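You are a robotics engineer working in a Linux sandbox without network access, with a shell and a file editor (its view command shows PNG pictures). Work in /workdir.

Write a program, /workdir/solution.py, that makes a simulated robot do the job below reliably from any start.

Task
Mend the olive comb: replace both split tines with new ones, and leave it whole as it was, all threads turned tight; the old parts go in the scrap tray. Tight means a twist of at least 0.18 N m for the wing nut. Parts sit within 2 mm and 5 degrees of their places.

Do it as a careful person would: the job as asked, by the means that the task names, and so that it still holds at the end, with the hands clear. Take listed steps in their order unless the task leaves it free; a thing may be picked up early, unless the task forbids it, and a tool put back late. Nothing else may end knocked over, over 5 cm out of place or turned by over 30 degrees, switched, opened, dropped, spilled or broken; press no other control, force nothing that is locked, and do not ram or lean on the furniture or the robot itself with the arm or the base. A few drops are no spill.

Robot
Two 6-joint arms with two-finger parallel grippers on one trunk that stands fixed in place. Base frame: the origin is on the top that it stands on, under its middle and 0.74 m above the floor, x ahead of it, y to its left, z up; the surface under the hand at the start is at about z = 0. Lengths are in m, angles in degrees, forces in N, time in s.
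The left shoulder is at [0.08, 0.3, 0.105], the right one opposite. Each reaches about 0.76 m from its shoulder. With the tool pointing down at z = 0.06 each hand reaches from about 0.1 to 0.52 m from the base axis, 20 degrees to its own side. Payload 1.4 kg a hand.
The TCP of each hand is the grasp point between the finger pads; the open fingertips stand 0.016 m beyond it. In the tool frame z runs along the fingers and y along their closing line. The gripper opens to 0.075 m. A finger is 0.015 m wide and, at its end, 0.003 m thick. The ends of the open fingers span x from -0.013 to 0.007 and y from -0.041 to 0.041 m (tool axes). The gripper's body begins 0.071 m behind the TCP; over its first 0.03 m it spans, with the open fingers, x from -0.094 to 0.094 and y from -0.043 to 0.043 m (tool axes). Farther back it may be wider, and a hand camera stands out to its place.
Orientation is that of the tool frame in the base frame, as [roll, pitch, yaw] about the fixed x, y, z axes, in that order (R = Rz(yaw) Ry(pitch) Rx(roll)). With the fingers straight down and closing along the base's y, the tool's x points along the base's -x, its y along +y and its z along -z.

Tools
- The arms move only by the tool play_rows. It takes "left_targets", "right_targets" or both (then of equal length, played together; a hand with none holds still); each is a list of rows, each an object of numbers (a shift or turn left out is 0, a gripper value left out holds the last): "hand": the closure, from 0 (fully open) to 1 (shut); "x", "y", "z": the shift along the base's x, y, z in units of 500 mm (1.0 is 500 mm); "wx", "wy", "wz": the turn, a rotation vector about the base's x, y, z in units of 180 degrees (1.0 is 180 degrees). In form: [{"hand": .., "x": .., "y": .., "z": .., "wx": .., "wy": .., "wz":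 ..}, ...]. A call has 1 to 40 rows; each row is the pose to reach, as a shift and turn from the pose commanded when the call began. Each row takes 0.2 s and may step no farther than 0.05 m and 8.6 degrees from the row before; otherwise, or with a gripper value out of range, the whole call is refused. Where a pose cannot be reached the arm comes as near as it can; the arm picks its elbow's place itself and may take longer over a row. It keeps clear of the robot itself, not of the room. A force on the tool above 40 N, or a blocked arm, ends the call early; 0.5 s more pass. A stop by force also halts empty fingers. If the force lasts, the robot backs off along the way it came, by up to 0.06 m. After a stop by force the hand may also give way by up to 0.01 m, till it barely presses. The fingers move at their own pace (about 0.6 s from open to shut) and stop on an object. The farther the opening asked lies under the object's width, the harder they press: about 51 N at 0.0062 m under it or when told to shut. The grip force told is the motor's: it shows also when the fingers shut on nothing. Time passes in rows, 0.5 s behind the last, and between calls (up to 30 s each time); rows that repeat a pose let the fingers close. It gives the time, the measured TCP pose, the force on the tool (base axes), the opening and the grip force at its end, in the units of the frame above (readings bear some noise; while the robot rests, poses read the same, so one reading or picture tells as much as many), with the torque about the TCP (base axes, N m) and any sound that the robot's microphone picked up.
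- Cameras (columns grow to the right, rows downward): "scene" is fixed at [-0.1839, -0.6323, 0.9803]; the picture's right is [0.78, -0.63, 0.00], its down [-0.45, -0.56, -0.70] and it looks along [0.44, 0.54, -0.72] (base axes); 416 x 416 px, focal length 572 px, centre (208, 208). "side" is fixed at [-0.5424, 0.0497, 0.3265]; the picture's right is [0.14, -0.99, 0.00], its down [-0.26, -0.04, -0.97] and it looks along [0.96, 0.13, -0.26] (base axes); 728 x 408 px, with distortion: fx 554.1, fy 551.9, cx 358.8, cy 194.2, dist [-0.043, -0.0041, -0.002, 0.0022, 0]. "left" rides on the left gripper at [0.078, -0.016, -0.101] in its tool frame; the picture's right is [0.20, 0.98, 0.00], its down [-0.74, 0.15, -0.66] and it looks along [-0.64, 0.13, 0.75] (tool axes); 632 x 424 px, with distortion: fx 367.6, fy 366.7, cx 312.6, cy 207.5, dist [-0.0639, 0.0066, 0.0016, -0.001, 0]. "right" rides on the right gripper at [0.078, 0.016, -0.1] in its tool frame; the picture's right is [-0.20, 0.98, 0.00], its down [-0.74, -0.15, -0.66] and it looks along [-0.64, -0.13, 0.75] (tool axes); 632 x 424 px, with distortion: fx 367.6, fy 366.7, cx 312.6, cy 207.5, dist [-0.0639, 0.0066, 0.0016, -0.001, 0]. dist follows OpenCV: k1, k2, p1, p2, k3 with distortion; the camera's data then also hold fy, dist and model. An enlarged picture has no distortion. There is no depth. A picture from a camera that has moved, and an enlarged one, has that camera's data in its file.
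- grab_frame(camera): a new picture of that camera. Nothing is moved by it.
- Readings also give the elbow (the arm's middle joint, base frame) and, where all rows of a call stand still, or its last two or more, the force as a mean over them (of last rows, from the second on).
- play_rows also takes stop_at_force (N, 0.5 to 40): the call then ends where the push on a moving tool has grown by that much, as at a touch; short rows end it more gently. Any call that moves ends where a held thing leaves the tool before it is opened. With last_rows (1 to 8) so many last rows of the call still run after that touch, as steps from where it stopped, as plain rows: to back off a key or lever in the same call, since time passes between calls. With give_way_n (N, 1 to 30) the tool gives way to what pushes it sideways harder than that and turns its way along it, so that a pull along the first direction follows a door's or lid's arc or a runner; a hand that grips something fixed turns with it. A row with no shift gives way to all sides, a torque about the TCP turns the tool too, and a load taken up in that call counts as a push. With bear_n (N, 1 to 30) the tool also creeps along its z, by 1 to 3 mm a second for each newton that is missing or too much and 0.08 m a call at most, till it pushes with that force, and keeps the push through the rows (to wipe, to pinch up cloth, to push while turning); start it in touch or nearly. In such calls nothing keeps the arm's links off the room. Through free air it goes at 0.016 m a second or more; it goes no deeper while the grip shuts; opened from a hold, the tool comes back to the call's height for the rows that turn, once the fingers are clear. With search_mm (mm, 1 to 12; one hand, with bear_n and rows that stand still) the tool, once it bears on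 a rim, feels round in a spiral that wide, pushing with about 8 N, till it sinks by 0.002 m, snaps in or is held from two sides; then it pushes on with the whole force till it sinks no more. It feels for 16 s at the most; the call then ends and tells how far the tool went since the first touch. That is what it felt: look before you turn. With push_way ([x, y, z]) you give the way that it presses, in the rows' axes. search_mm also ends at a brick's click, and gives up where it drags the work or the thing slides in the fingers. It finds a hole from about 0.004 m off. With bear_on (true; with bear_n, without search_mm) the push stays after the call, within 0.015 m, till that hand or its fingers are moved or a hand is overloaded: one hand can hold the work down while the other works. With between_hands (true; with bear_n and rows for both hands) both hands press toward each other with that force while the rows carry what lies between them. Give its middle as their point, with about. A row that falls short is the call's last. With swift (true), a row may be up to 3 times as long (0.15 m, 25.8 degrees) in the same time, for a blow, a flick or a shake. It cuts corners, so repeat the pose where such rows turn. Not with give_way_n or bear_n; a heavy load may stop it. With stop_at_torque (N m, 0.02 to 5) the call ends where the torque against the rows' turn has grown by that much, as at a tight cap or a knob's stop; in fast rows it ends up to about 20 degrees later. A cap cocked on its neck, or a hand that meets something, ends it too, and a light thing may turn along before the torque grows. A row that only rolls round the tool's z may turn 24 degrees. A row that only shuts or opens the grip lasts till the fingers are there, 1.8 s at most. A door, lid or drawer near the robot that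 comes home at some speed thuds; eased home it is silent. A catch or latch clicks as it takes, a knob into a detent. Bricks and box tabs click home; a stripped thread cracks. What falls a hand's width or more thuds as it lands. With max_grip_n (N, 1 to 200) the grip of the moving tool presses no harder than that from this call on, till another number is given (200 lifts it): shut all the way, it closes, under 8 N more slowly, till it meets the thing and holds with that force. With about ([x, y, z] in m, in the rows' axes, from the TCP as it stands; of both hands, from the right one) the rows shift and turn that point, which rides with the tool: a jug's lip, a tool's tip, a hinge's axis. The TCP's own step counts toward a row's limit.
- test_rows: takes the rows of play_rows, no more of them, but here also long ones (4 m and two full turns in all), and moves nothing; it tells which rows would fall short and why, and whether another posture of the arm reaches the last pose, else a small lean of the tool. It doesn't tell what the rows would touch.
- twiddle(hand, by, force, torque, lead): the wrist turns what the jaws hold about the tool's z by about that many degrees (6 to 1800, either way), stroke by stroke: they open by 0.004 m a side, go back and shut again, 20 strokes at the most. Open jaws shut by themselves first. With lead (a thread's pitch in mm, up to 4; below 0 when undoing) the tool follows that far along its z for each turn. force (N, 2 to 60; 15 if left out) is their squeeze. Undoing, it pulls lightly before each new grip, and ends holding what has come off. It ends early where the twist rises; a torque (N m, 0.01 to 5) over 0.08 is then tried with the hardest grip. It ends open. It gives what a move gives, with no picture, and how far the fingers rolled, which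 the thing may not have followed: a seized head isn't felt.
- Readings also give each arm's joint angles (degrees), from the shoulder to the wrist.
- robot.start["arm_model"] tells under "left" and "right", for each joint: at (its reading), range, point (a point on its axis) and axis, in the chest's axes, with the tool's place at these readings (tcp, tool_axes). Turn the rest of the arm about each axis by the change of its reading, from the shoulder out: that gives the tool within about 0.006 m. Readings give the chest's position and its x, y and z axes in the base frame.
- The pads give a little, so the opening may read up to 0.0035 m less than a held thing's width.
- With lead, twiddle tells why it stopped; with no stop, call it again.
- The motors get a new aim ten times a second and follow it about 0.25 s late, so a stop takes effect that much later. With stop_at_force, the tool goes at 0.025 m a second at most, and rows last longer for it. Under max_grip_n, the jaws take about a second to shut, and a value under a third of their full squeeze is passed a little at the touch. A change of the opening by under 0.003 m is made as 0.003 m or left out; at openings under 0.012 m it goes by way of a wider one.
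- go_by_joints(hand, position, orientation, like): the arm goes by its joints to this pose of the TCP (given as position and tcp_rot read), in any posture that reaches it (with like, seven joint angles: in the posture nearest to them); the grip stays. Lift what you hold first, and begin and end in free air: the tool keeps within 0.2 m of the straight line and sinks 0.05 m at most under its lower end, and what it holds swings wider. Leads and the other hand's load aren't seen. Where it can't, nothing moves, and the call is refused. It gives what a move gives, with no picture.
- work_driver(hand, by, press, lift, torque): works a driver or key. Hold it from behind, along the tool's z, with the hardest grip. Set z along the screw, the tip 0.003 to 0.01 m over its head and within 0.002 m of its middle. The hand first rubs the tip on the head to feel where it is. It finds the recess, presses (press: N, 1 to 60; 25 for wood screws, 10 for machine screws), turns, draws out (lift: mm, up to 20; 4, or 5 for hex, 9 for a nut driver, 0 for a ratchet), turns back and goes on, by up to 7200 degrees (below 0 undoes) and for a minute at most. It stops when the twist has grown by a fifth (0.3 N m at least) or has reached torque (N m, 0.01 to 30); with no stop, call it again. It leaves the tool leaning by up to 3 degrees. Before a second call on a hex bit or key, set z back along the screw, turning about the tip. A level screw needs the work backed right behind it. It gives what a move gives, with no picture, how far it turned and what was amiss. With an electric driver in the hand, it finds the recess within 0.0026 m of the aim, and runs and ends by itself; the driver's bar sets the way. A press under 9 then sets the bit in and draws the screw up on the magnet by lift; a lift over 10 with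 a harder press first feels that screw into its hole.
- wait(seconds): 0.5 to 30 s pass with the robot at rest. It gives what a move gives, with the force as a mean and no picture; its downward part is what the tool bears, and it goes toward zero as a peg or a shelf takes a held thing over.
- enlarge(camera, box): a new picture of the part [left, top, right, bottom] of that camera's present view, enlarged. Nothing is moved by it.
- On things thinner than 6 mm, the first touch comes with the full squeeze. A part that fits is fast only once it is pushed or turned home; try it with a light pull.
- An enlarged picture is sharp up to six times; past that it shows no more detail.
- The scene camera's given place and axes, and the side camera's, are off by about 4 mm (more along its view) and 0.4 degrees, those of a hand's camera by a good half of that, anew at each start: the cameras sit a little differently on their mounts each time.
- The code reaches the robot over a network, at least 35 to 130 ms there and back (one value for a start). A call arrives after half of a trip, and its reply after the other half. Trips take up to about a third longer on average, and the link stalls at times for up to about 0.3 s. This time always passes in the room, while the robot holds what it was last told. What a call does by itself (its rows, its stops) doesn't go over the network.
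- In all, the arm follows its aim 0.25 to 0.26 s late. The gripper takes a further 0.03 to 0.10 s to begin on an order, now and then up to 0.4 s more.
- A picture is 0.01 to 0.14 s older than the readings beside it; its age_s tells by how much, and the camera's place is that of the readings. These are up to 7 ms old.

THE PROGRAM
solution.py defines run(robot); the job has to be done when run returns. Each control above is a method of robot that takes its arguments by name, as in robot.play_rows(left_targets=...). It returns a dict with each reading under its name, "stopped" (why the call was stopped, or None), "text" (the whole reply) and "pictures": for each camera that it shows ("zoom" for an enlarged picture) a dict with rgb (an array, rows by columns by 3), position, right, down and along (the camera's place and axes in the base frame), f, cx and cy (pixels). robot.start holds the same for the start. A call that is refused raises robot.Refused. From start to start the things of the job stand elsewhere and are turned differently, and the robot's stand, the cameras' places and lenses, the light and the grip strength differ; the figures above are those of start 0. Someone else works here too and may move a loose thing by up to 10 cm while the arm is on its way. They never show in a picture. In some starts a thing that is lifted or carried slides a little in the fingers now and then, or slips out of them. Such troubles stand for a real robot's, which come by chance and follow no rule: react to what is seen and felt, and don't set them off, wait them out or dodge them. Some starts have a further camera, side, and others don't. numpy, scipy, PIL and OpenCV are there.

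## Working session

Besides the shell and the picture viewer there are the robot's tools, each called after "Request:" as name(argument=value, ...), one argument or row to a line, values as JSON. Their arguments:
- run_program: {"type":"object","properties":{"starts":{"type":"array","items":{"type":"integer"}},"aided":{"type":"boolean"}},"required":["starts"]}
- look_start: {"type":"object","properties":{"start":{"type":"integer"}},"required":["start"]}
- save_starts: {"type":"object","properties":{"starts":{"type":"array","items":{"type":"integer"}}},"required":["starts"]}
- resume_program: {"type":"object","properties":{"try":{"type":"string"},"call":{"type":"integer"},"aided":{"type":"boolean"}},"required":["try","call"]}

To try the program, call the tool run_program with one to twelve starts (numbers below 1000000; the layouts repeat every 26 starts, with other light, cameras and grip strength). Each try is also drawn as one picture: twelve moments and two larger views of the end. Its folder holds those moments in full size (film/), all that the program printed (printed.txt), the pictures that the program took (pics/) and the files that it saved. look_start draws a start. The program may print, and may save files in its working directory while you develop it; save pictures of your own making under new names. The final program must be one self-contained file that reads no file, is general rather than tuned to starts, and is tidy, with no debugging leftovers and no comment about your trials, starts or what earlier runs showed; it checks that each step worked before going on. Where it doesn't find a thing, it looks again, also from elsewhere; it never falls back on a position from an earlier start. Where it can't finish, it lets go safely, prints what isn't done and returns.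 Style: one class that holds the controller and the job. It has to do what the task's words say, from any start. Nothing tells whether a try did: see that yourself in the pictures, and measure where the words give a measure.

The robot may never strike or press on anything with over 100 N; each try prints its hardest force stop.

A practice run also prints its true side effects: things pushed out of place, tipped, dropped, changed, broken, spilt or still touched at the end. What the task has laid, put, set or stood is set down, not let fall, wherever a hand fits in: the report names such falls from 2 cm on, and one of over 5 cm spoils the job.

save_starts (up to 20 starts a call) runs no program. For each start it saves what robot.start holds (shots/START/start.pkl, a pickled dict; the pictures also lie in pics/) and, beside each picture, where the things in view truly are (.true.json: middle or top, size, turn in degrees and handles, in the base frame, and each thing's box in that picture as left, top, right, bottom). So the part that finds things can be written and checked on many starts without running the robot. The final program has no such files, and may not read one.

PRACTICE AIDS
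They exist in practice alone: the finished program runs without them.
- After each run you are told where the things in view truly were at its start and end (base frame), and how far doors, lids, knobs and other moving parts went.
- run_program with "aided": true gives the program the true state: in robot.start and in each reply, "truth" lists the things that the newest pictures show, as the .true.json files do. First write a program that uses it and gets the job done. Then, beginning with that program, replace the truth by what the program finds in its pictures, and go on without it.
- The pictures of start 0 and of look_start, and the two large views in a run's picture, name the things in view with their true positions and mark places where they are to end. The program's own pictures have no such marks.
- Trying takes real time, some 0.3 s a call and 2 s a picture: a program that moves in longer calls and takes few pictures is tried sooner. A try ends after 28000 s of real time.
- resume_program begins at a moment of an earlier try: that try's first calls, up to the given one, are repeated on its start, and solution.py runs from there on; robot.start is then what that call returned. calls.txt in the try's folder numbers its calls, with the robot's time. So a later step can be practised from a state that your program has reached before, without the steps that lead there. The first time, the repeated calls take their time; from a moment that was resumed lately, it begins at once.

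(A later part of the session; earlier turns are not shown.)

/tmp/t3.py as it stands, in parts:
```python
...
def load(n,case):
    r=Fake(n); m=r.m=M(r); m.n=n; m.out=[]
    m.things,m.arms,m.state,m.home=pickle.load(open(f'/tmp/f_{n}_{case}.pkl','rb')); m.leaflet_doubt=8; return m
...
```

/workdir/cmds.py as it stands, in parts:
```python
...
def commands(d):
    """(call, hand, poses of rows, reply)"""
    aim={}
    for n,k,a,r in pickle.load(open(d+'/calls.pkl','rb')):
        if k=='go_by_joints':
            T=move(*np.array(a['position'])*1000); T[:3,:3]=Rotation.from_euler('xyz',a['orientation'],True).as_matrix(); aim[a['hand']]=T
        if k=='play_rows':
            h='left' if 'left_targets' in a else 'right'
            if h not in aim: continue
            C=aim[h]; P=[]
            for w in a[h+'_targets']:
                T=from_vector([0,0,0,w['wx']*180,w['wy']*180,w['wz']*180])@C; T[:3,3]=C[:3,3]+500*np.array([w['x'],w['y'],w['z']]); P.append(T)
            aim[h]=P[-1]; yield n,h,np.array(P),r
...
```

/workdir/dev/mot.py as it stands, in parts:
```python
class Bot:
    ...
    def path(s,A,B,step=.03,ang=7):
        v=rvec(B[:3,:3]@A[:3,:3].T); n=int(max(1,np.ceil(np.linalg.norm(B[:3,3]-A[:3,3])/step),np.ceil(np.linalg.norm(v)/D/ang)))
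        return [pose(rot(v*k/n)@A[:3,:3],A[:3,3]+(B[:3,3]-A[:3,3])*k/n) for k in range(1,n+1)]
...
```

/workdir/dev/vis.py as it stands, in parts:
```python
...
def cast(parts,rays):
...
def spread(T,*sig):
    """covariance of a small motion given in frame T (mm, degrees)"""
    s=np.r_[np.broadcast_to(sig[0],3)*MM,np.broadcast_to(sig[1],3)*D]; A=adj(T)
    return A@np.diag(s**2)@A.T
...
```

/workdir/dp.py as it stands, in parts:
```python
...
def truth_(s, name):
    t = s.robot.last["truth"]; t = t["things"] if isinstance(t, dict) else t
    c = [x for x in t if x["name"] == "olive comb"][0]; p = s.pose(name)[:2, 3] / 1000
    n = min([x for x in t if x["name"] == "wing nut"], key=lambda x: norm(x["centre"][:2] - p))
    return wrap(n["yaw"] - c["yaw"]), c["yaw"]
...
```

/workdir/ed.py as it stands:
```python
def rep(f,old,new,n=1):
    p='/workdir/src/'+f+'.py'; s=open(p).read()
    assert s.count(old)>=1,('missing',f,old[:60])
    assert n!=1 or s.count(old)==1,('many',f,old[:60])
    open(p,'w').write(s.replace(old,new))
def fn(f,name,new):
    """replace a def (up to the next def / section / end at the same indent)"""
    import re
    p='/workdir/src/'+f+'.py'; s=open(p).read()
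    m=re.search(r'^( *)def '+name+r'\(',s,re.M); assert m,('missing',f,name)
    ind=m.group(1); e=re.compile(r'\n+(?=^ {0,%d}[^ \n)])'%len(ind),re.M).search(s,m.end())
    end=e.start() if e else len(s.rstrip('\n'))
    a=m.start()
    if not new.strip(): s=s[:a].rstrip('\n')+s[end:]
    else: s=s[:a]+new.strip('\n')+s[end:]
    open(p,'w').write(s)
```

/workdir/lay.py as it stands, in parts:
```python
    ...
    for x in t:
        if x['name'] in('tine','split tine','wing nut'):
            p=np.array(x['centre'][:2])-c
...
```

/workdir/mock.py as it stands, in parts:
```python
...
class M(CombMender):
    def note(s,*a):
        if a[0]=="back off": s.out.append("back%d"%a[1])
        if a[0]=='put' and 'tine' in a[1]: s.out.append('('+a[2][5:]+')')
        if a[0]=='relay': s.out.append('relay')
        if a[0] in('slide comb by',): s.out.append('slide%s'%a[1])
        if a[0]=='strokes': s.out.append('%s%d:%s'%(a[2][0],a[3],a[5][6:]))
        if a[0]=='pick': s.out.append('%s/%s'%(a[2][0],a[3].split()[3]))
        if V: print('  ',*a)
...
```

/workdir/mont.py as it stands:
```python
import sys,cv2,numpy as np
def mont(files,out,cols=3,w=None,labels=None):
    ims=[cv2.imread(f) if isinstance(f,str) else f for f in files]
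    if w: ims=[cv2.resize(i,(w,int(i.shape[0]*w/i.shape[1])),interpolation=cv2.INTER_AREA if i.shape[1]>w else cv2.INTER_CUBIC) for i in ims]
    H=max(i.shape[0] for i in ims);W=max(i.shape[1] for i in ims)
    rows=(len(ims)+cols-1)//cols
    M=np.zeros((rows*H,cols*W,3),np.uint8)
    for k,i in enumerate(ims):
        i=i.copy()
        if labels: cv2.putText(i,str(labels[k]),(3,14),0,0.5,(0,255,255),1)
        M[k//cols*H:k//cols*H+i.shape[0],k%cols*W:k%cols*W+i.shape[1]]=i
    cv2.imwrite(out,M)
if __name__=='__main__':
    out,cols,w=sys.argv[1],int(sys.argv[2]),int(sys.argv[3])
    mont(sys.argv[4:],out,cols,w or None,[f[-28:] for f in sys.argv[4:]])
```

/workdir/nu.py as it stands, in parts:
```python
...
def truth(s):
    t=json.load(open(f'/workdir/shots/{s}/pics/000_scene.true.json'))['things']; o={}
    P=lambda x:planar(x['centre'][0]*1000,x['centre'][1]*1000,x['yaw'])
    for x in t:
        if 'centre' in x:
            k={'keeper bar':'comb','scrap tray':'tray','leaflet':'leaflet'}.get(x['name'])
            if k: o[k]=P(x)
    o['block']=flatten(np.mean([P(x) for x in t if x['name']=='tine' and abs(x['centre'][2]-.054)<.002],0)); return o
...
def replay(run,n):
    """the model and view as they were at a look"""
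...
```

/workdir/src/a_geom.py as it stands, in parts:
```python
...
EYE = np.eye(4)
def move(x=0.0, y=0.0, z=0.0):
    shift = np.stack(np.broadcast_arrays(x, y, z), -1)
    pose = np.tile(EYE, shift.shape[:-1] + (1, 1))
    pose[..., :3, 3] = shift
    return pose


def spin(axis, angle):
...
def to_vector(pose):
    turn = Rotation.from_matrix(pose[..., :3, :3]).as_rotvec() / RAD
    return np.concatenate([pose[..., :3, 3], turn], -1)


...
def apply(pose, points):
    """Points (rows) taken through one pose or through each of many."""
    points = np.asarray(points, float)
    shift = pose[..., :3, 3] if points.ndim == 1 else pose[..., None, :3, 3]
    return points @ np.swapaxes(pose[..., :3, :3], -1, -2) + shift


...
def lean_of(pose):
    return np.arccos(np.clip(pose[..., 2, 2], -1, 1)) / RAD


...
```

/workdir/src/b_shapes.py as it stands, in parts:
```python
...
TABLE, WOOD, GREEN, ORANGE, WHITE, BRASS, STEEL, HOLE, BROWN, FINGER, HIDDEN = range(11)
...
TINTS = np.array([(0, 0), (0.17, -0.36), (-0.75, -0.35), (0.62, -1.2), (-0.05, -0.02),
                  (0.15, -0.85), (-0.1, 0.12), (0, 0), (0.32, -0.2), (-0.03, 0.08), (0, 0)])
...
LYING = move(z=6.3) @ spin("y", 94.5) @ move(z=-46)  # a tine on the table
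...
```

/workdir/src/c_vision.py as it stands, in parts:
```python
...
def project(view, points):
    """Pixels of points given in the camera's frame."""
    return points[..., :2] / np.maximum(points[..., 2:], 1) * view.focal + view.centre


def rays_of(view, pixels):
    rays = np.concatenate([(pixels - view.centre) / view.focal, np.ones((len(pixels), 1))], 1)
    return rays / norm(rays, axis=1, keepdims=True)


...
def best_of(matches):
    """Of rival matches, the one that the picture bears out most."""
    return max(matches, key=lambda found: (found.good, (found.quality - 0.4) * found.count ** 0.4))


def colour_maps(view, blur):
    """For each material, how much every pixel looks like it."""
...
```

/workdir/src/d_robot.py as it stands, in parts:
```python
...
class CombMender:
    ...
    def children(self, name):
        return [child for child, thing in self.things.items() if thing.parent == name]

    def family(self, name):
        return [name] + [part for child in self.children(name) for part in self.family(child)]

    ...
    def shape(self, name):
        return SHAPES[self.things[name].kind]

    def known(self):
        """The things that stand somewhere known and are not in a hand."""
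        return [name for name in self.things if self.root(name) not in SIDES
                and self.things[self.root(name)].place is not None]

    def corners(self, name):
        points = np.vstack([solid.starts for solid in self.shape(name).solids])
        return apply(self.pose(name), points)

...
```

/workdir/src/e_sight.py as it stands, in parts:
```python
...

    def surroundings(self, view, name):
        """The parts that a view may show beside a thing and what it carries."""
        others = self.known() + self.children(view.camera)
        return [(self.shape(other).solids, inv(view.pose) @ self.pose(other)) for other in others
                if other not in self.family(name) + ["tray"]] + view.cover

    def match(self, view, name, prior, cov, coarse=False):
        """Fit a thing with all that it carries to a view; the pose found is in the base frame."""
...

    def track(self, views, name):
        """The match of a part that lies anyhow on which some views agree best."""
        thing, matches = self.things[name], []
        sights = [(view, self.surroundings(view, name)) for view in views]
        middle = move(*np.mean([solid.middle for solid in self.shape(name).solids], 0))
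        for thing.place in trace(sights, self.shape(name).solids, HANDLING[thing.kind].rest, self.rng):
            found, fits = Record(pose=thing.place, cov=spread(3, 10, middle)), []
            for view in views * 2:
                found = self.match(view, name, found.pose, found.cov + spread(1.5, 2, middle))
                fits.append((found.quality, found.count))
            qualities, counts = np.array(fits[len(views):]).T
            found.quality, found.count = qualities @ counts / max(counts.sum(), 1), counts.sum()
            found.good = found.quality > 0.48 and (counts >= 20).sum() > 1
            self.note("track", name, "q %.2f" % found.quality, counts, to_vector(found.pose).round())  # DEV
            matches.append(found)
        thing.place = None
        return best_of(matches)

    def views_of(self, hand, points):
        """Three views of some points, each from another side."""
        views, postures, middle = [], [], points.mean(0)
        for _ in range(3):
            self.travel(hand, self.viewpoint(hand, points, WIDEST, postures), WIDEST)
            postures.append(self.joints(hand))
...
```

```bash
cd /workdir && sed -n '/^def colour_maps/,$p' src/c_vision.py; sed -n '/^def make_shapes/,/^SHAPES/p' src/b_shapes.py
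```

```text
def colour_maps(view, blur):
    """For each material, how much every pixel looks like it."""
    if blur not in view.maps:
        tint, light = view.features[..., :2], view.features[..., 2]
        size = norm(tint, axis=2) + 1e-6
        maps = np.zeros((len(TINTS),) + light.shape, np.float32)
        for material, width, least, most in ((WOOD, 0.3, 0.4, 2.3), (GREEN, 0.65, 0.15, 9),
                                             (ORANGE, 0.22, 0.4, 9), (BRASS, 0.4, 0.3, 9),
                                             (BROWN, 0.35, 0.4, 2.3)):
            full = norm(TINTS[material])
            angle = np.arccos(np.clip(tint @ TINTS[material] / full / size, -1, 1))
            maps[material] = (np.exp(-0.5 * (angle / width) ** 2)
                              * np.clip((size / full - least) / 0.25, 0, 1)
                              * np.clip((most - size / full) / 0.6, 0, 1))
        dull, bright = np.percentile(light, [35, 96])
        maps[WHITE] = (np.clip((light - dull) / max(bright - dull, 0.4), 0, 1) ** 2
                       * np.clip((0.35 - size) / 0.15, 0, 1))
        steps = np.hypot(cv2.Sobel(light, -1, 1, 0), cv2.Sobel(light, -1, 0, 1))
        maps[STEEL] = np.clip(steps / 0.5 - 0.2, 0, 1) * np.clip((0.4 - size) / 0.15, 0, 1)
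        view.maps[blur] = np.array([cv2.GaussianBlur(m, (0, 0), blur) for m in maps])
    return view.maps[blur]


def search(sight, prior, cov, rng):
    """A coarse pose near the prior, by trying many against the picture's colours."""
    view, model, others = sight
    motion, scatter, stiffness = np.zeros(6), cov, inv(cov)
    for blur, count in ((6, 3000), (4, 900), (2, 900), (2, 500)):
        pose = prior @ from_vector(motion)
        edges = outline(view, model, pose, others, gap=9, margin=-60 if blur == 6 else 0)
        keep = np.flatnonzero(edges.before != edges.after)
        if len(keep) < 8:
            break
        keep = keep[::len(keep) // 150 + 1]
        maps = colour_maps(view, blur)
        tries = np.vstack([motion, rng.multivariate_normal(motion, scatter, count)])
        pixels = project(view, apply(prior @ from_vector(tries), edges.points[keep]))
        score = -0.01 * len(keep) ** 0.5 * (tries @ stiffness * tries).sum(1)
        for sign in (-1, 1):
            at = np.rint(pixels + sign * 5 * edges.normals[keep]).astype(int)
            inside = ((at >= 0) & (at < view.size)).all(2)
            x, y = np.moveaxis(np.clip(at, 0, view.size - 1), -1, 0)
            contrast = maps[edges.after[keep], y, x] - maps[edges.before[keep], y, x]
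            score += sign * (inside * contrast).sum(1)
        best = tries[np.argsort(-score)[:12]]
        motion, scatter = best[0], np.cov(best.T) * 0.25 + scatter * 0.06
    return prior @ from_vector(motion)


def locate(view, points, allowed, rng, count=5):
    """The places on the table, as (x, y, yaw), where probes best match a picture, and the scores."""
    maps = colour_maps(view, 1.5 if view.pose[2, 3] > 600 else 3)
    materials, weights, to_camera = points[:, 3].astype(int), points[:, 4], inv(view.pose)

    def scores(places):
        seen = apply(to_camera @ planar(*places.T), points[:, :3])
        at = np.rint(project(view, seen)).astype(int)
        x, y = np.moveaxis(np.clip(at, 0, view.size - 1), -1, 0)
        known = ((at >= 0) & (at < view.size)).all(2) & (seen[..., 2] > 40) & (view.shown[y, x] > 0)
        return np.where(known, maps[materials, y, x], 0.25) @ weights

    # Each try lays one probe, turned at random, on a pixel of its colour.
    tries = []
    for material in np.unique(materials):
        odds = ((maps[material] * view.shown).astype(float) ** 2).ravel() + 1e-9
        y, x = np.unravel_index(rng.choice(len(odds), 6000, p=odds / odds.sum()), view.shown.shape)
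        rays = rays_of(view, np.c_[x, y]) @ view.pose[:3, :3].T
        probe = rng.choice(points[(materials == material) & (weights > 0), :3], len(x))
        reach = (probe[:, 2] - view.pose[2, 3]) / np.minimum(rays[:, 2], -1e-3)
        yaw = rng.uniform(-180, 180, len(x))
        origin = (view.pose[:3, 3] + reach[:, None] * rays
                  - (spin("z", yaw)[:, :3, :3] @ probe[..., None])[..., 0])
        tries.append(np.c_[origin[:, :2], yaw])
    tries = np.vstack(tries)
    tries = tries[allowed(tries)]
    size = norm(points[:, :2], axis=1).max()
    scale = np.array([1, 1, 1.5 / size / RAD]) * (4 + size / 15)
    found, first = [], np.concatenate([scores(part) for part in np.array_split(tries, 60)])
    while len(tries) and len(found) < 3 * count:
        place = tries[first.argmax()]
        apart = norm(np.c_[tries[:, :2] - place[:2], wrap(tries[:, 2] - place[2])] / scale, axis=1)
        tries, first = tries[apart > 3], first[apart > 3]
        for width in (1, 0.7, 0.4, 0.2):
            near = np.vstack([place, place + rng.normal(0, width, (50, 3)) * scale])
            merit = scores(near)
            place = near[merit.argmax()]
        found.append((merit.max(), place))
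    best = []
    for merit, place in sorted(found, key=lambda item: -item[0]):
        if all(norm(np.r_[place[:2] - other[:2], wrap(place[2] - other[2])] / scale) > 1.5
               for _, other in best):
            best.append((merit, place))
    return best[:count]


def colour_layer(view, parts, material):
    """For every third pixel, how much it shows a material rather than the known parts behind it.

    Also gives the range beyond which it tells nothing.
    """
    y, x = np.mgrid[1:view.size[1]:3, 1:view.size[0]:3]
    reach, known, _ = cast(parts, rays_of(view, np.c_[x.ravel(), y.ravel()]))
    reach, known = reach.reshape(x.shape), known.reshape(x.shape)
    contrast = TINTS[material] - TINTS[known]
    share = (((view.features[y, x, :2] - TINTS[known]) * contrast).sum(2)
             / (contrast ** 2).sum(2).clip(0.05))
    unlike = np.where(known == TABLE, 1, np.clip(2.5 * share - 0.75, 0, 1))
    alike = cv2.dilate(np.uint8((known == material) | (view.shown[y, x] == 0)), None)
    colour = cv2.GaussianBlur(colour_maps(view, 1.5)[material][y, x] * unlike, (0, 0), 1)
    return colour, np.where(alike, 0, reach + 4)


def trace(sights, solids, rest, rng):
    """Poses in which a part that lies anyhow fills the pixels of its colour in all the sights.

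    Sights are pairs of a view and the known parts in it; in the pose rest, the part lies along x.
    """
    material, layers = solids[0].material, []
    points = np.vstack([rng.dirichlet(np.full(len(solid.starts), 1 / len(solid.starts)),
                                      int(3 * solid.radius ** 0.7)) @ solid.starts
                        for solid in solids if solid.material == material])
    centred, size = move(*-apply(rest, points).mean(0)) @ rest, np.ptp(points, axis=0).max()
    for view, parts in sights:
        colour, reach = colour_layer(view, parts, material)
        odds = (colour.astype(float) ** 3 * (reach > 80)).ravel() + 1e-9
        y, x = np.unravel_index(rng.choice(len(odds), 6000, p=odds / odds.sum()), colour.shape)
        layers.append((view, colour, reach, rays_of(view, np.c_[x, y] * 3 + 1)))

    def poses(tries):
        x, y, z, yaw, pitch, roll = tries.T
        return move(x, y, z) @ spin("z", yaw) @ spin("y", pitch) @ spin("x", roll) @ centred

    def scores(tries, fine):
        """How many of the points lie on the colour and, if fine, how much of the colour on points."""
        placed = apply(poses(tries), points)
        total = len(layers) * (np.minimum(placed[..., 2].min(1) + 2, 0) / 20 - tries[:, 2] / 1500)
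        for view, colour, reach, rays in layers:
            seen = apply(inv(view.pose), placed)
            at, ranges = (project(view, seen) // 3).astype(int), norm(seen, axis=2)
            inside = np.clip(at, 0, np.array(colour.shape[::-1]) - 1)
            x, y = np.moveaxis(inside, -1, 0)
            total += np.where((at == inside).all(2) & (ranges < reach[y, x]), colour[y, x], 0.3).mean(1)
            if fine:
                nearest = (seen / ranges[..., None] @ rays[:70].T).max(1)
                apart = np.arccos(nearest.clip(max=1)) * ranges[:, :1]
                total += np.exp(-apart ** 2 / size).mean(1)
        return total

    # Each try lays one of the part's points on the ray through a pixel of its colour.
    found = []
    for view, _, _, rays in layers:
        rays, count = rays @ view.pose[:3, :3].T, len(rays)
        ranges = (3 + 100 * rng.random(count) ** 3 - view.pose[2, 3]) / np.minimum(rays[:, 2], -1e-3)
        tries = np.c_[np.zeros((count, 3)), rng.normal(0, [360, 25, 360], (count, 3))]
        tries[:, :3] = (view.pose[:3, 3] + ranges[:, None] * rays
                        - apply(poses(tries), rng.choice(points, (count, 1)))[:, 0])
        found.append(tries[np.argsort(-scores(tries, False))[:12]])
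    found = np.vstack(found)
    for width in np.geomspace(1.5, 0.12, 16):
        steps = rng.normal(0, [3, 3, 3, 400 / size, 400 / size, 25], (30, len(found), 6)) * width
        near = np.concatenate([[found], found + steps])
        merits = np.array([scores(tries, True) for tries in near])
        found = near[merits.argmax(0), np.arange(len(found))]
    best = []
    for pose in poses(found[np.argsort(-merits.max(0))]):
        placed = apply(pose, points)
        if all(cdist(placed, apply(other, points)).min(1).mean() > 0.5 * size ** 0.5 for other in best):
            best.append(pose)
    return best[:5]
def make_shapes():
    """For each kind of thing: solids to see it by, boxes to keep clear of, probes to find it by.

    A box is a row of its middle, its half sizes and a radius that swells and rounds it.
    """
    along = move(z=13.3) @ spin("y", 90)
    body = [cuboid(122, 24, 0, 26, WOOD), *holes(4.3, 26, TINE_PLACES),
            *lathe([(12.3, 122), (12.3, 135)], BRASS, along),
            *lathe([(10.5, 135), (10.5, 147), (12, 175), (12, 230), (8, 238)], WOOD, along)]
    for x in STUD_PLACES:
        body += lathe([(4, 26), (4, 50), (3.3, STUD_TOP)], STEEL, move(x))
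    bar = [cuboid(119.9, 16.9, 0.1, 11.7, GREEN), *holes(6.8, 11.7, TINE_PLACES),
           *holes(4.6, 11.7, STUD_PLACES)]
    tine = [(3, 0), (4, 2), (4, PEG), (8.5, PEG), (8.5, 18), (6, 18), (6, 46.6), (2.83, 89.4),
            (1.55, TINE_LENGTH)]
    tine_boxes = [(0, 0, 27, 0, 0, 21, 6), (0, 0, 16, 6.5, 6.5, 0, 2), (0, 0, 56, 0, 0, 10, 5.2),
                  (0, 0, 73, 0, 0, 8, 4), (0, 0, 85, 0, 0, 4, 3)]
    wing = np.array([(6, 0), (19.5, 13.2), (19.7, 17), (19, 21.2), (12.7, 21.9), (6, 9.9)])
    nut = lathe([(8.7, 0), (7.5, 12.1)], BRASS) + holes(4.25, 12.1, [0])
    nut += [loft(*(np.c_[side * wing[:, 0], np.full(6, y), wing[:, 1]] for y in (-2.4, 2.4)), BRASS)
            for side in (-1, 1)]
    rim = [(0, side * 78, 14, 64, 1, 13, 1) for side in (-1, 1)]
    rim += [(side * 63, 0, 14, 1, 79, 13, 1) for side in (-1, 1)]
    board = loft(rectangle(-210, 210, -97, -94, 1), rectangle(-210, 210, 52, 55, 264), WHITE)
    steps = [(0, -86 + 0.567 * z, z, 200, 0, 0, 12) for z in range(8, 265, 12)]
    upright = move(z=52) @ spin("y", 90)
    table = {
        "body": (body, [(0, 0, 13, 122, 24, 13, 0), (174, 0, 13, 52, 0, 0, 12.5)]
                 + [(x, 0, 36, 0, 0, 11, 4) for x in STUD_PLACES],
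                 np.vstack([patch(122, 24, 16, WOOD, 0.6, move(z=18)),
                            patch(50, 8, 16, WOOD, 1, move(187, 0, 15))])),
        "bar": (bar, [(0, 0, 6, 120, 17, 6, 0)], patch(120, 17, 12, GREEN, 2, move(z=11))),
        "tine": (lathe(tine, ORANGE), tine_boxes, patch(34, 2, 11, ORANGE, 0.4, upright)),
        "split": (lathe(tine, WHITE), tine_boxes, patch(34, 2, 11, WHITE, 0.2, upright)),
        "nut": (nut, [(0, 0, 6, 3, 3, 0.5, 5.5), (0, 0, 15, 17.5, 0, 4.5, 2.4)],
                patch(15, 3, 13, BRASS, 0.2, move(z=12))),
        "block": ([cuboid(50, 22, 0, 22, BROWN), *holes(4.3, 22, SPARE_PLACES)],
                  [(0, 0, 11, 50, 22, 11, 0)], patch(50, 22, 16, BROWN, 0.6, move(z=18))),
        "tray": ([cuboid(64.5, 79.5, 27, 28, STEEL)], rim + [(0, 0, 2, 64, 79, 2, 0)],
                 probes(border(63, 78), np.vstack([border(30, 45), border(92, 107)]),
                        STEEL, 1, move(z=27))),
        "leaflet": ([board], steps + [(0, 30, 50, 210, 67, 50, 0), (0, 78, 130, 210, 19, 130, 0)],
                    patch(210, 151, 18, WHITE, 1, move(0, -22, 132) @ spin("x", 60.5))),
    }
    return {kind: Record(solids=solids, boxes=np.array(boxes, float), probes=points,
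                         spheres=None if kind == "leaflet" else box_spheres(boxes))
            for kind, (solids, boxes, points) in table.items()}


SHAPES = make_shapes()
```

```bash
cd /workdir && python3 mont.py v/a.png 4 400 runs/036_start107/k/{0302,0306,0308,0312,0314}.jpg runs/036_start106/k/{0632,0638,0640,0642}.jpg runs/036_start120/k/{0230,0259}.jpg $(ls runs/036_start107/k/*.jpg | tail -1); grep "track\|fallen" runs/036_start107/log.txt | tail -5 | cut -c1-120
```

```text
679 783 track tine 5 q 0.53 [ 0. 21.  0.] [ 350. -188.   18.  -51.   74. -151.]
679 783 track tine 5 q 0.70 [30. 30.  0.] [ 396. -257.   21.  -40.  -94.  -45.]
679 783 track tine 5 q 0.00 [0. 0. 0.] [ 349. -198.    1.  -29.   70. -100.]
679 783 fallen tine 5 False gap -12 z 21 lean 98
679 783 TROUBLE RuntimeError: the tine 5 has fallen where it cannot be gripped ['insist', 'recover', 'retrieve']
```

View /workdir/v/a.png

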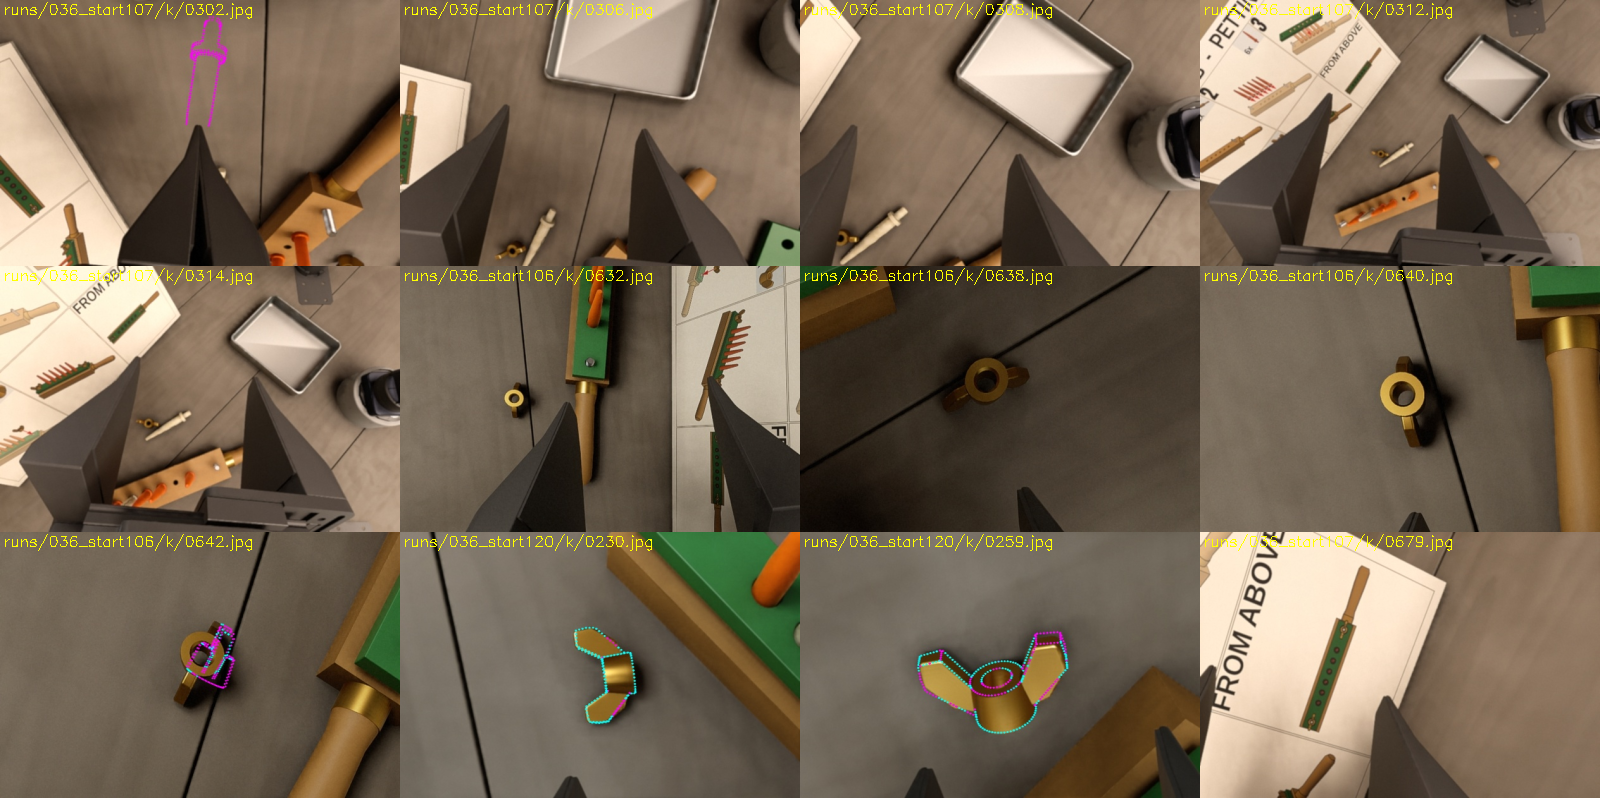

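```bash
cd /workdir && cp -r src src_036 && sed -n '1,/^def colour_maps/p' src/c_vision.py | sed -n '/^def make_view/,/^def /p;/^def hide/,/^def /p;/^def best_of/,/^def /p'; grep -n "^TINTS" -B3 -A4 src/*.py | cut -c1-160; grep -n "^LYING" src/*.py; cat > trip.py <<'EOF'
from nu import *
import re
T=[]
for d in sorted(glob.glob('/workdir/runs/03[6-9]*')+glob.glob('/workdir/runs/04*')):
    run=d.split('/')[-1]; L=pickle.load(open(d+'/calls.pkl','rb')); looks=[n for n,k,a,r in L if k=='enlarge']; seen={}
    truths={n:r.get('truth') for n,k,a,r in L}
    for l in open(d+'/log.txt'):
        m=re.match(r'(\d+) \d+ track (.*) q ([\d.]+)',l)
        if m: seen[int(m[1]),m[2]]=max(seen.get((int(m[1]),m[2]),0),float(m[3]))
    for (n,name),q in seen.items():
        i=looks.index(n); T.append((run,looks[i-2:i+1],name,q))
out=[]
for run,ns,name,q in T:
    m,v=replay(run,ns[-1]); kind=m.things[name].kind; t=m.truth; t=t['things'] if isinstance(t,dict) else t
    C=[np.array(x['centre'])*1000 for x in t if x['name']=={'nut':'wing nut','bar':'keeper bar','tine':'tine','split':'split tine'}[kind]]
    O=[m.corners(o).mean(0) for o in m.known() if o!=name and m.things[o].kind==kind]
    C=[c for c in C if all(norm((c-o)[:2])>14 for o in O)]
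    if len(C)!=1: continue
    inside=0
    for n in ns:
        _,v=replay(run,n); p=project(v,apply(inv(v.pose),C[0])); inside+=((p>0)&(p<v.size)).all()
    if inside>1: out.append((run,ns,name,q,C[0],v.f))
pickle.dump(out,open('trip.pkl','wb')); print(len(T),len(out))
import collections; print(collections.Counter((o[0],o[2]) for o in out))
EOF
python3 trip.py
```

```text
def make_view(picture, pose, white=None):
    """An undistorted picture with its colour features; pose is that of its camera."""
    rgb, focal = picture["rgb"], picture["f"]
    centre = np.array([picture["cx"], picture["cy"]]) - 0.5
    if "dist" in picture:
        lens, plain = (np.array([(focal, 0, centre[0]), (0, fy, centre[1]), (0, 0, 1)])
                       for fy in (picture["fy"], focal))
        rgb = cv2.undistort(rgb, lens, np.array(picture["dist"], float), None, plain)
    image = rgb.astype(np.float32)
    smooth = cv2.GaussianBlur(image, (0, 0), 0.7)
    logs = np.log(smooth + 12)
    features = np.dstack([logs[..., 0] - logs[..., 1], logs[..., 2] - logs[..., 1],
                          np.log(smooth.mean(2) + 25)])
    sample = features[::4, ::4].reshape(-1, 3)
    sample = sample[(sample[:, 2] > 4.3) & (np.abs(sample[:, :2] - [0.1, -0.1]).max(1) < 0.3)]
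    if white is None or len(sample) > features[::4, ::4, 0].size / 3:
        white = np.median(sample[:, :2], 0) if len(sample) else np.zeros(2, np.float32)
    features[..., :2] -= white
    return Record(image=image, features=features, white=white, focal=focal, centre=centre,
                  pose=pose, size=np.array(rgb.shape[1::-1]), maps={},
                  shown=np.ones(rgb.shape[:2], np.uint8))


def hide(view, spheres):
def hide(view, spheres):
    """Mark the pixels that these spheres cover as telling nothing."""
    seen = apply(inv(view.pose), spheres[:, :3])
    for point, radius in zip(seen, spheres[:, 3]):
        if point[2] > radius + 20:
            size = max(radius, 5) * view.focal * norm(point) / point[2] ** 2
            cv2.circle(view.shown, project(view, point).astype(int).tolist(), int(size) + 1, 0, -1)


def project(view, points):
def best_of(matches):
    """Of rival matches, the one that the picture bears out most."""
    return max(matches, key=lambda found: (found.good, (found.quality - 0.4) * found.count ** 0.4))


def colour_maps(view, blur):
src/b_shapes.py-2-
src/b_shapes.py-3-TABLE, WOOD, GREEN, ORANGE, WHITE, BRASS, STEEL, HOLE, BROWN, FINGER, HIDDEN = range(11)
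src/b_shapes.py-4-# Each material's log(red / green) and log(blue / green), less those of the table.
src/b_shapes.py:5:TINTS = np.array([(0, 0), (0.17, -0.36), (-0.75, -0.35), (0.62, -1.2), (-0.05, -0.02),
src/b_shapes.py-6-                  (0.15, -0.85), (-0.1, 0.12), (0, 0), (0.32, -0.2), (-0.03, 0.08), (0, 0)])
src/b_shapes.py-7-
src/b_shapes.py-8-TINE_PLACES = (-60, -36, -12, 12, 36, 60)  # along the comb, from the middle of its head
src/b_shapes.py-9-STUD_PLACES = (-105, 105)
src/b_shapes.py:15:LYING = move(z=6.3) @ spin("y", 94.5) @ move(z=-46)  # a tine on the tableTraceback (most recent call last):
  File "/workdir/trip.py", line 22, in <module>
    if inside>1: out.append((run,ns,name,q,C[0],v.f))
                                                ^^^
AttributeError: 'types.SimpleNamespace' object has no attribute 'f'
```

```bash
cd /workdir && sed -i 's/v\.f))/v.focal))/' trip.py && python3 trip.py && cat > /tmp/e1.py <<'EOF'
import sys; sys.path.insert(0,'/workdir')
from ed import *
rep('b_shapes','''LYING = move(z=6.3) @ spin("y", 94.5) @ move(z=-46)  # a tine on the table
''','''LYING = move(z=6.3) @ spin("y", 94.5) @ move(z=-46)  # a tine on the table
# The attitudes in which a part can come to rest on the table, with its length along x.
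RESTS = {"tine": [LYING], "split": [LYING], "bar": [EYE, move(z=17) @ spin("x", 90)],
         "nut": (move(z=[0, 21.9, 14, 8.7, 8.7]) @ spin("x", [0, 180, 122, 90, 90])
                 @ spin("z", [0, 0, 0, 16, -16]))}
''')
fn('c_vision','colour_layer','''
def colour_layer(view, parts, material, rng):
    """For every third pixel, how much it shows a material rather than the known parts behind it.

    Also gives the ranges beyond which the pixels tell nothing, and rays through that colour.
    """
    y, x = np.mgrid[1:view.size[1]:3, 1:view.size[0]:3]
    rays = rays_of(view, np.c_[x.ravel(), y.ravel()])
    reach, known = (layer.reshape(x.shape) for layer in cast(parts, rays)[:2])
    per_mm = view.focal / view.pose[2, 3] / 3
    if material == WHITE:  # has no tint to go by, but is narrow and lighter than all round it
        ridges = cv2.morphologyEx(view.features[y, x, 2], cv2.MORPH_TOPHAT, disc(9 * per_mm))
        colour, alike = np.clip(3 * ridges - 0.5, 0, 1), known != TABLE
    else:
        contrast = TINTS[material] - TINTS[known]
        share = (((view.features[y, x, :2] - TINTS[known]) * contrast).sum(2)
                 / (contrast ** 2).sum(2).clip(0.05))
        unlike = np.where(known == TABLE, 1, np.clip(2.5 * share - 0.75, 0, 1))
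        colour, alike = colour_maps(view, 1.5)[material][y, x] * unlike, known == material
    alike = cv2.dilate(np.uint8(alike), disc((5 if material == WHITE else 2) * per_mm))
    reach = np.where(alike | (view.shown[y, x] == 0), 0, reach + 4)
    colour = cv2.GaussianBlur(colour, (0, 0), 1)
    odds = (colour.astype(float) ** 3 * (reach > 80)).ravel() + 1e-9
    return view, colour, reach, rng.choice(rays, 4000, p=odds / odds.sum())
''')
rep('c_vision','def colour_layer(','''def disc(radius):
    return cv2.getStructuringElement(cv2.MORPH_ELLIPSE, [2 * int(radius) + 3] * 2)


def colour_layer(''')
fn('c_vision','trace','''
def trace(layers, solids, rest, loose, rng):
    """Poses in which a part fills the pixels of its colour in the layers of several views.

    It lies on the table in the attitude rest or, if loose, anyhow and maybe on other things.
    """
    points = np.vstack([rng.dirichlet(np.full(len(solid.starts), 1 / len(solid.starts)),
                                      int(3 * solid.radius ** 0.7)) @ solid.starts
                        for solid in solids if solid.material == solids[0].material])
    middle, size = apply(rest, points).mean(0), np.ptp(points, axis=0).max()
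    freedom = np.array([1, 1, loose, 1, loose, loose])

    def poses(tries):
        x, y, z, yaw, pitch, roll = tries.T
        turn = spin("z", yaw) @ spin("y", pitch) @ spin("x", roll)
        return move(x, y, z + middle[2]) @ turn @ move(*-middle) @ rest

    def scores(tries, fine):
        """How many points lie on the colour and, if fine, how much of the colour on points."""
        placed = apply(poses(tries), points)
        total = len(layers) * (np.minimum(placed[..., 2].min(1) + 2, 0) / 20 - tries[:, 2] / 1500)
        for view, colour, reach, rays in layers:
            seen = apply(inv(view.pose), placed)
            at, ranges = (project(view, seen) // 3).astype(int), norm(seen, axis=2)
            inside = np.clip(at, 0, np.array(colour.shape[::-1]) - 1)
            x, y = np.moveaxis(inside, -1, 0)
            told = (at == inside).all(2) & (ranges < reach[y, x])
            total += np.where(told, colour[y, x], 0.25).mean(1)
            if fine:
                nearest = (seen / ranges[..., None] @ rays[:70].T).max(1)
                apart = np.arccos(nearest.clip(max=1)) * ranges[:, :1]
                total += np.exp(-apart ** 2 / size).mean(1)
        return total

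    # Each try lays one of the part's points on the ray through a pixel of its colour.
    found = []
    for view, _, _, rays in layers:
        rays, count = rays @ view.pose[:3, :3].T, len(rays)
        tries = freedom * np.c_[np.zeros((count, 2)), 100 * rng.random(count) ** 3,
                                rng.normal(0, [360, 25, 360], (count, 3))]
        point = apply(poses(tries), rng.choice(points, (count, 1)))[:, 0] - view.pose[:3, 3]
        tries[:, :2] = (point[:, 2:] / np.minimum(rays[:, 2:], -1e-3) * rays - point)[:, :2]
        found.append(tries[np.argsort(-scores(tries, False))[:10]])
    found = np.vstack(found)
    for width in np.geomspace(1.5, 0.12, 14):
        steps = rng.normal(0, [3, 3, 3, 400 / size, 400 / size, 25], (20, len(found), 6))
        near = np.concatenate([[found], found + steps * width * freedom])
        merits = np.array([scores(tries, True) for tries in near])
        found = near[merits.argmax(0), np.arange(len(found))]
    best = []
    for pose in poses(found[np.argsort(-merits.max(0))]):
        apart = [cdist(apply(pose, points), apply(other, points)).min(1).mean() for other in best]
        if min(apart, default=size) > 0.5 * size ** 0.5:
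            best.append(pose)
    return best[:3]
''')
fn('e_sight','track','''
    def track(self, views, name):
        """The match of a part that lies anyhow on which some views agree best."""
        thing, solids, matches = self.things[name], self.shape(name).solids, []
        layers = [colour_layer(view, self.surroundings(view, name, ()), solids[0].material, self.rng)
                  for view in views]
        middle = move(*np.mean([solid.middle for solid in solids], 0))
        poses = trace(layers, solids, RESTS[thing.kind][0], True, self.rng)
        for rest in RESTS[thing.kind]:
            poses += trace(layers, solids, rest, False, self.rng)
        for thing.place in poses:
            found, fits = Record(pose=thing.place, cov=spread(3, 10, middle)), []
            for view in views * 2:
                found = self.match(view, name, found.pose, found.cov + spread(1.5, 2, middle))
                fits.append((found.quality, found.count))
            qualities, counts = np.array(fits[len(views):]).T
            found.quality, found.count = qualities @ counts / max(counts.sum(), 1), counts.sum()
            found.good = found.quality > 0.48 and (counts >= 20).sum() > 1
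            matches.append(found)
        thing.place = None
        self.note("track", name, "q %.2f" % best_of(matches).quality, best_of(matches).count, to_vector(best_of(matches).pose).round())  # DEV
        return best_of(matches)
''')
fn('e_sight','surroundings','''
    def surroundings(self, view, name, hollow=("tray",)):
        """The parts that a view may show beside a thing and what it carries."""
        others = self.known() + self.children(view.camera)
        return [(self.shape(other).solids, inv(view.pose) @ self.pose(other)) for other in others
                if other not in (*self.family(name), *hollow)] + view.cover
''')
EOF
python3 /tmp/e1.py; cat > tt.py <<'EOF'
from nu import *
T=pickle.load(open('trip.pkl','rb')); T=[t for t in T if len(sys.argv)<3 or any(a in t[0]+':%d'%t[1][-1] for a in sys.argv[2:])]
k=int(sys.argv[1]); cnt={}
for run,ns,name,q,C,f in T[k::2] if k>=0 else T:
    cnt[run,name]=cnt.get((run,name),0)+1
    if cnt[run,name]>5: continue
    V=[replay(run,n) for n in ns]; m=V[-1][0]; V=[v for _,v in V]; m.things[name].parent=None; m.things[name].place=None; t0=time.time()
    F=m.track(V,name); m.things[name].place=F.pose; c=m.corners(name); c=(c.min(0)+c.max(0))/2
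    print(run[4:],ns[-1],name,'f%.0f old %.2f new %.2f n%d'%(f,q,F.quality,F.count),'err',(c-C).round(),'lean %.0f roll %.0f low %.1f'%(lean_of(F.pose),np.degrees(np.arcsin(F.pose[2,0])),m.corners(name)[:,2].min()),'%.0fs'%(time.time()-t0),flush=True)
EOF
export OMP_NUM_THREADS=1; (python3 tt.py 0 > /tmp/a.txt 2>&1 & python3 tt.py 1 > /tmp/b.txt 2>&1; wait); sort -k1,1 -k2,2n /tmp/a.txt /tmp/b.txt | sed 's/  */ /g'
```

```text
196 181
Counter({('036_start104', 'second spare'): 80, ('036_start107', 'tine 5'): 23, ('036_start106', 'second nut'): 18, ('036_start118', 'first nut'): 18, ('036_start120', 'first nut'): 18, ('036_start107', 'bar'): 6, ('036_start112', 'first spare'): 4, ('036_start115', 'tine 2'): 4, ('036_start106', 'tine 2'): 3, ('036_start112', 'first nut'): 3, ('036_start104', 'first nut'): 2, ('036_start115', 'second nut'): 2})
start104 131 first nut f340 old 0.75 new 0.74 n203 err [ 0. 1. -4.] lean 2 roll -1 low -3.8 4s
start104 137 first nut f912 old 0.67 new 0.67 n530 err [ 0. 1. -1.] lean 1 roll 0 low -1.0 4s
start104 320 second spare f384 old 0.52 new 0.54 n204 err [-1. -3. -2.] lean 98 roll -81 low -7.0 2s
start104 326 second spare f566 old 0.81 new 0.81 n302 err [ 3. -1. 0.] lean 95 roll -85 low -3.0 2s
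start104 349 second spare f374 old 0.78 new 0.77 n111 err [-1. 2. 5.] lean 94 roll -86 low 2.0 2s
start104 355 second spare f454 old 0.80 new 0.81 n257 err [0. 2. 0.] lean 94 roll 13 low -2.4 2s
start104 375 second spare f351 old 0.80 new 0.80 n173 err [0. 0. 1.] lean 94 roll -86 low -1.8 2s
start104 381 second spare f491 old 0.80 new 0.81 n256 err [-0. 1. 4.] lean 94 roll 14 low 0.9 2s
start104 400 second spare f341 old 0.76 new 0.77 n166 err [-1. 2. 4.] lean 93 roll -86 low 1.6 2s
start104 406 second spare f475 old 0.77 new 0.78 n260 err [-1. 3. 4.] lean 94 roll -85 low 1.4 2s
start104 425 second spare f338 old 0.77 new 0.77 n141 err [-1. 2. 2.] lean 92 roll 43 low -0.2 2s
start104 431 second spare f460 old 0.78 new 0.78 n263 err [-1. 1. 3.] lean 93 roll -85 low -0.0 2s
start106 344 tine 2 f525 old 0.03 new 0.33 n116 err [137. 67. 38.] lean 3 roll -3 low -2.2 2s
start106 350 tine 2 f338 old 0.53 new 0.68 n101 err [ 1. -4. -0.] lean 93 roll -87 low -3.0 2s
start106 356 tine 2 f547 old 0.72 new 0.72 n278 err [ 1. -3. 3.] lean 94 roll -86 low 0.4 2s
start106 636 second nut f350 old 0.46 new 0.73 n103 err [-2. -0. 3.] lean 179 roll 1 low 3.4 4s
start106 642 second nut f872 old 0.33 new 0.74 n325 err [-6. 1. 3.] lean 178 roll 2 low 2.8 5s
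start106 648 second nut f338 old 0.49 new 0.52 n84 err [75. 8. 42.] lean 95 roll -80 low 32.8 4s
start106 654 second nut f763 old 0.37 new 0.57 n224 err [-4. 1. 1.] lean 178 roll -0 low 0.9 5s
start106 664 second nut f888 old 0.33 new 0.70 n343 err [-3. 1. 5.] lean 180 roll -0 low 4.9 5s
start106 670 second nut f338 old 0.66 new 0.62 n60 err [ 1. 3. -0.] lean 7 roll 3 low -1.1 4s
start106 676 second nut f775 old 0.35 new 0.72 n348 err [-3. -2. 5.] lean 180 roll 0 low 5.4 5s
start106 684 second nut f464 old 0.47 new 0.79 n112 err [-3. 1. 3.] lean 179 roll -1 low 2.8 4s
start106 690 second nut f839 old 0.37 new 0.72 n306 err [-3. -0. 7.] lean 178 roll 1 low 7.0 5s
start106 696 second nut f338 old 0.58 new 0.76 n57 err [-2. 0. 3.] lean 179 roll -0 low 2.9 4s
start107 228 bar f338 old 0.76 new 0.77 n769 err [ 2. -3. 1.] lean 1 roll 0 low 0.3 4s
start107 234 bar f338 old 0.80 new 0.77 n828 err [-1. -1. 0.] lean 1 roll 0 low 0.2 4s
start107 254 bar f349 old 0.78 new 0.79 n751 err [-0. 0. -1.] lean 0 roll -0 low -1.2 4s
start107 260 bar f338 old 0.82 new 0.79 n768 err [-1. -1. -1.] lean 0 roll 0 low -1.5 4s
start107 283 bar f340 old 0.80 new 0.77 n769 err [ 2. -3. 0.] lean 3 roll -0 low -1.1 4s
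start107 289 bar f338 old 0.78 new 0.78 n753 err [-0. -1. 1.] lean 2 roll 0 low 0.3 4s
start107 310 tine 5 f463 old 0.10 new 0.67 n180 err [ 2. -5. 4.] lean 94 roll -86 low 1.8 2s
start107 316 tine 5 f338 old 0.13 new 0.72 n140 err [ 2. -4. 1.] lean 94 roll -86 low -1.3 2s
start107 389 tine 5 f338 old 0.17 new 0.69 n114 err [ 1. -3. 1.] lean 94 roll -86 low -1.5 2s
start107 397 tine 5 f503 old 0.03 new 0.66 n126 err [ 2. -3. 3.] lean 95 roll -85 low -0.0 2s
start107 403 tine 5 f338 old 0.13 new 0.72 n130 err [ 2. -3. 1.] lean 93 roll 41 low -1.2 2s
start107 476 tine 5 f338 old 0.15 new 0.70 n110 err [ 1. -3. 0.] lean 91 roll -89 low -2.2 2s
start107 485 tine 5 f370 old 0.10 new 0.52 n13 err [-300. -198. 4.] lean 95 roll -85 low 1.2 2s
start107 491 tine 5 f338 old 0.14 new 0.71 n104 err [ 3. -3. -1.] lean 87 roll 40 low -3.5 2s
start107 512 tine 5 f338 old 0.12 new 0.68 n109 err [ 2. -3. 1.] lean 97 roll 38 low -2.6 2s
start107 520 tine 5 f372 old 0.06 new 0.61 n109 err [ 1. -6. 6.] lean 94 roll -13 low 3.8 2s
start112 277 first spare f460 old 0.79 new 0.55 n157 err [ 8. 10. -8.] lean 86 roll 72 low -10.8 2s
start112 283 first spare f514 old 0.49 new 0.82 n323 err [2. 2. 5.] lean 96 roll -84 low 1.2 2s
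start112 294 first spare f487 old 0.54 new 0.53 n215 err [ 6. 13. 4.] lean 80 roll -34 low -2.1 2s
start112 300 first spare f431 old 0.75 new 0.52 n253 err [ 4. 11. -0.] lean 81 roll -59 low -5.7 2s
start112 424 first nut f395 old 0.22 new 0.46 n163 err [-2. 1. 3.] lean 123 roll 0 low 3.1 5s
start112 430 first nut f338 old 0.51 new 0.78 n162 err [-2. -2. -5.] lean 1 roll 1 low -4.6 4s
start112 436 first nut f888 old 0.71 new 0.70 n493 err [-4. -1. -2.] lean 1 roll -1 low -2.1 5s
start115 275 tine 2 f390 old 0.70 new 0.68 n214 err [4. 3. 1.] lean 94 roll -85 low -1.5 2s
start115 281 tine 2 f452 old 0.72 new 0.47 n353 err [ 2. -10. 15.] lean 58 roll -25 low -5.6 2s
start115 306 tine 2 f360 old 0.67 new 0.73 n193 err [ 5. -8. 5.] lean 98 roll -3 low 0.2 2s
start115 312 tine 2 f531 old 0.73 new 0.73 n265 err [ 4. -7. 3.] lean 95 roll -84 low 0.2 2s
start115 576 second nut f410 old 0.58 new 0.76 n209 err [ 4. -5. -4.] lean 2 roll -2 low -4.8 4s
start115 582 second nut f926 old 0.74 new 0.74 n506 err [ 5. -2. -0.] lean 1 roll -1 low -0.2 5s
start118 118 first nut f382 old 0.35 new 0.71 n125 err [-3. -5. 4.] lean 88 roll 19 low 2.9 4s
start118 124 first nut f867 old 0.57 new 0.64 n476 err [-2. -6. 3.] lean 90 roll 19 low 2.6 4s
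start118 152 first nut f424 old 0.52 new 0.60 n163 err [-2. -5. 5.] lean 91 roll -19 low 4.4 4s
start118 158 first nut f877 old 0.27 new 0.49 n436 err [-2. -7. 3.] lean 90 roll -20 low 2.2 4s
start118 171 first nut f376 old 0.60 new 0.69 n176 err [ 0. -4. 0.] lean 92 roll -19 low -0.9 4s
start118 177 first nut f899 old 0.36 new 0.64 n509 err [-2. -7. 4.] lean 90 roll -20 low 2.7 4s
start118 187 first nut f380 old 0.43 new 0.68 n179 err [ 0. -8. -0.] lean 94 roll -19 low -1.7 4s
start118 193 first nut f770 old 0.65 new 0.64 n468 err [-2. -8. 3.] lean 90 roll -20 low 2.2 4s
start118 201 first nut f440 old 0.40 new 0.45 n47 err [-2. 23. 0.] lean 93 roll -16 low -0.5 4s
start118 207 first nut f893 old 0.36 new 0.59 n443 err [-1. -8. 4.] lean 90 roll -21 low 2.2 4s
start120 128 first nut f405 old 0.77 new 0.79 n142 err [-6. -1. -1.] lean 87 roll -19 low -2.6 4s
start120 134 first nut f920 old 0.40 new 0.68 n391 err [-5. -1. -1.] lean 90 roll -12 low -1.7 4s
start120 140 first nut f338 old 0.00 new 0.00 n0 err [233. 35. -1.] lean 99 roll -24 low -4.1 3s
start120 218 first nut f381 old 0.31 new 0.81 n76 err [-4. -1. 1.] lean 89 roll -15 low 0.0 4s
start120 224 first nut f338 old 0.59 new 0.77 n38 err [-5. -2. 0.] lean 93 roll 7 low -0.6 4s
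start120 230 first nut f874 old 0.69 new 0.69 n402 err [-4. -1. 0.] lean 92 roll -25 low -2.4 4s
start120 243 first nut f370 old 0.43 new 0.79 n113 err [-6. -1. -1.] lean 91 roll -18 low -2.2 4s
start120 249 first nut f948 old 0.65 new 0.67 n395 err [-4. -0. -1.] lean 92 roll -17 low -1.3 4s
start120 268 first nut f338 old 0.40 new 0.80 n117 err [-5. -1. -2.] lean 92 roll -19 low -3.5 4s
start120 274 first nut f885 old 0.65 new 0.67 n405 err [-4. -2. -0.] lean 89 roll -12 low -1.0 4s
```

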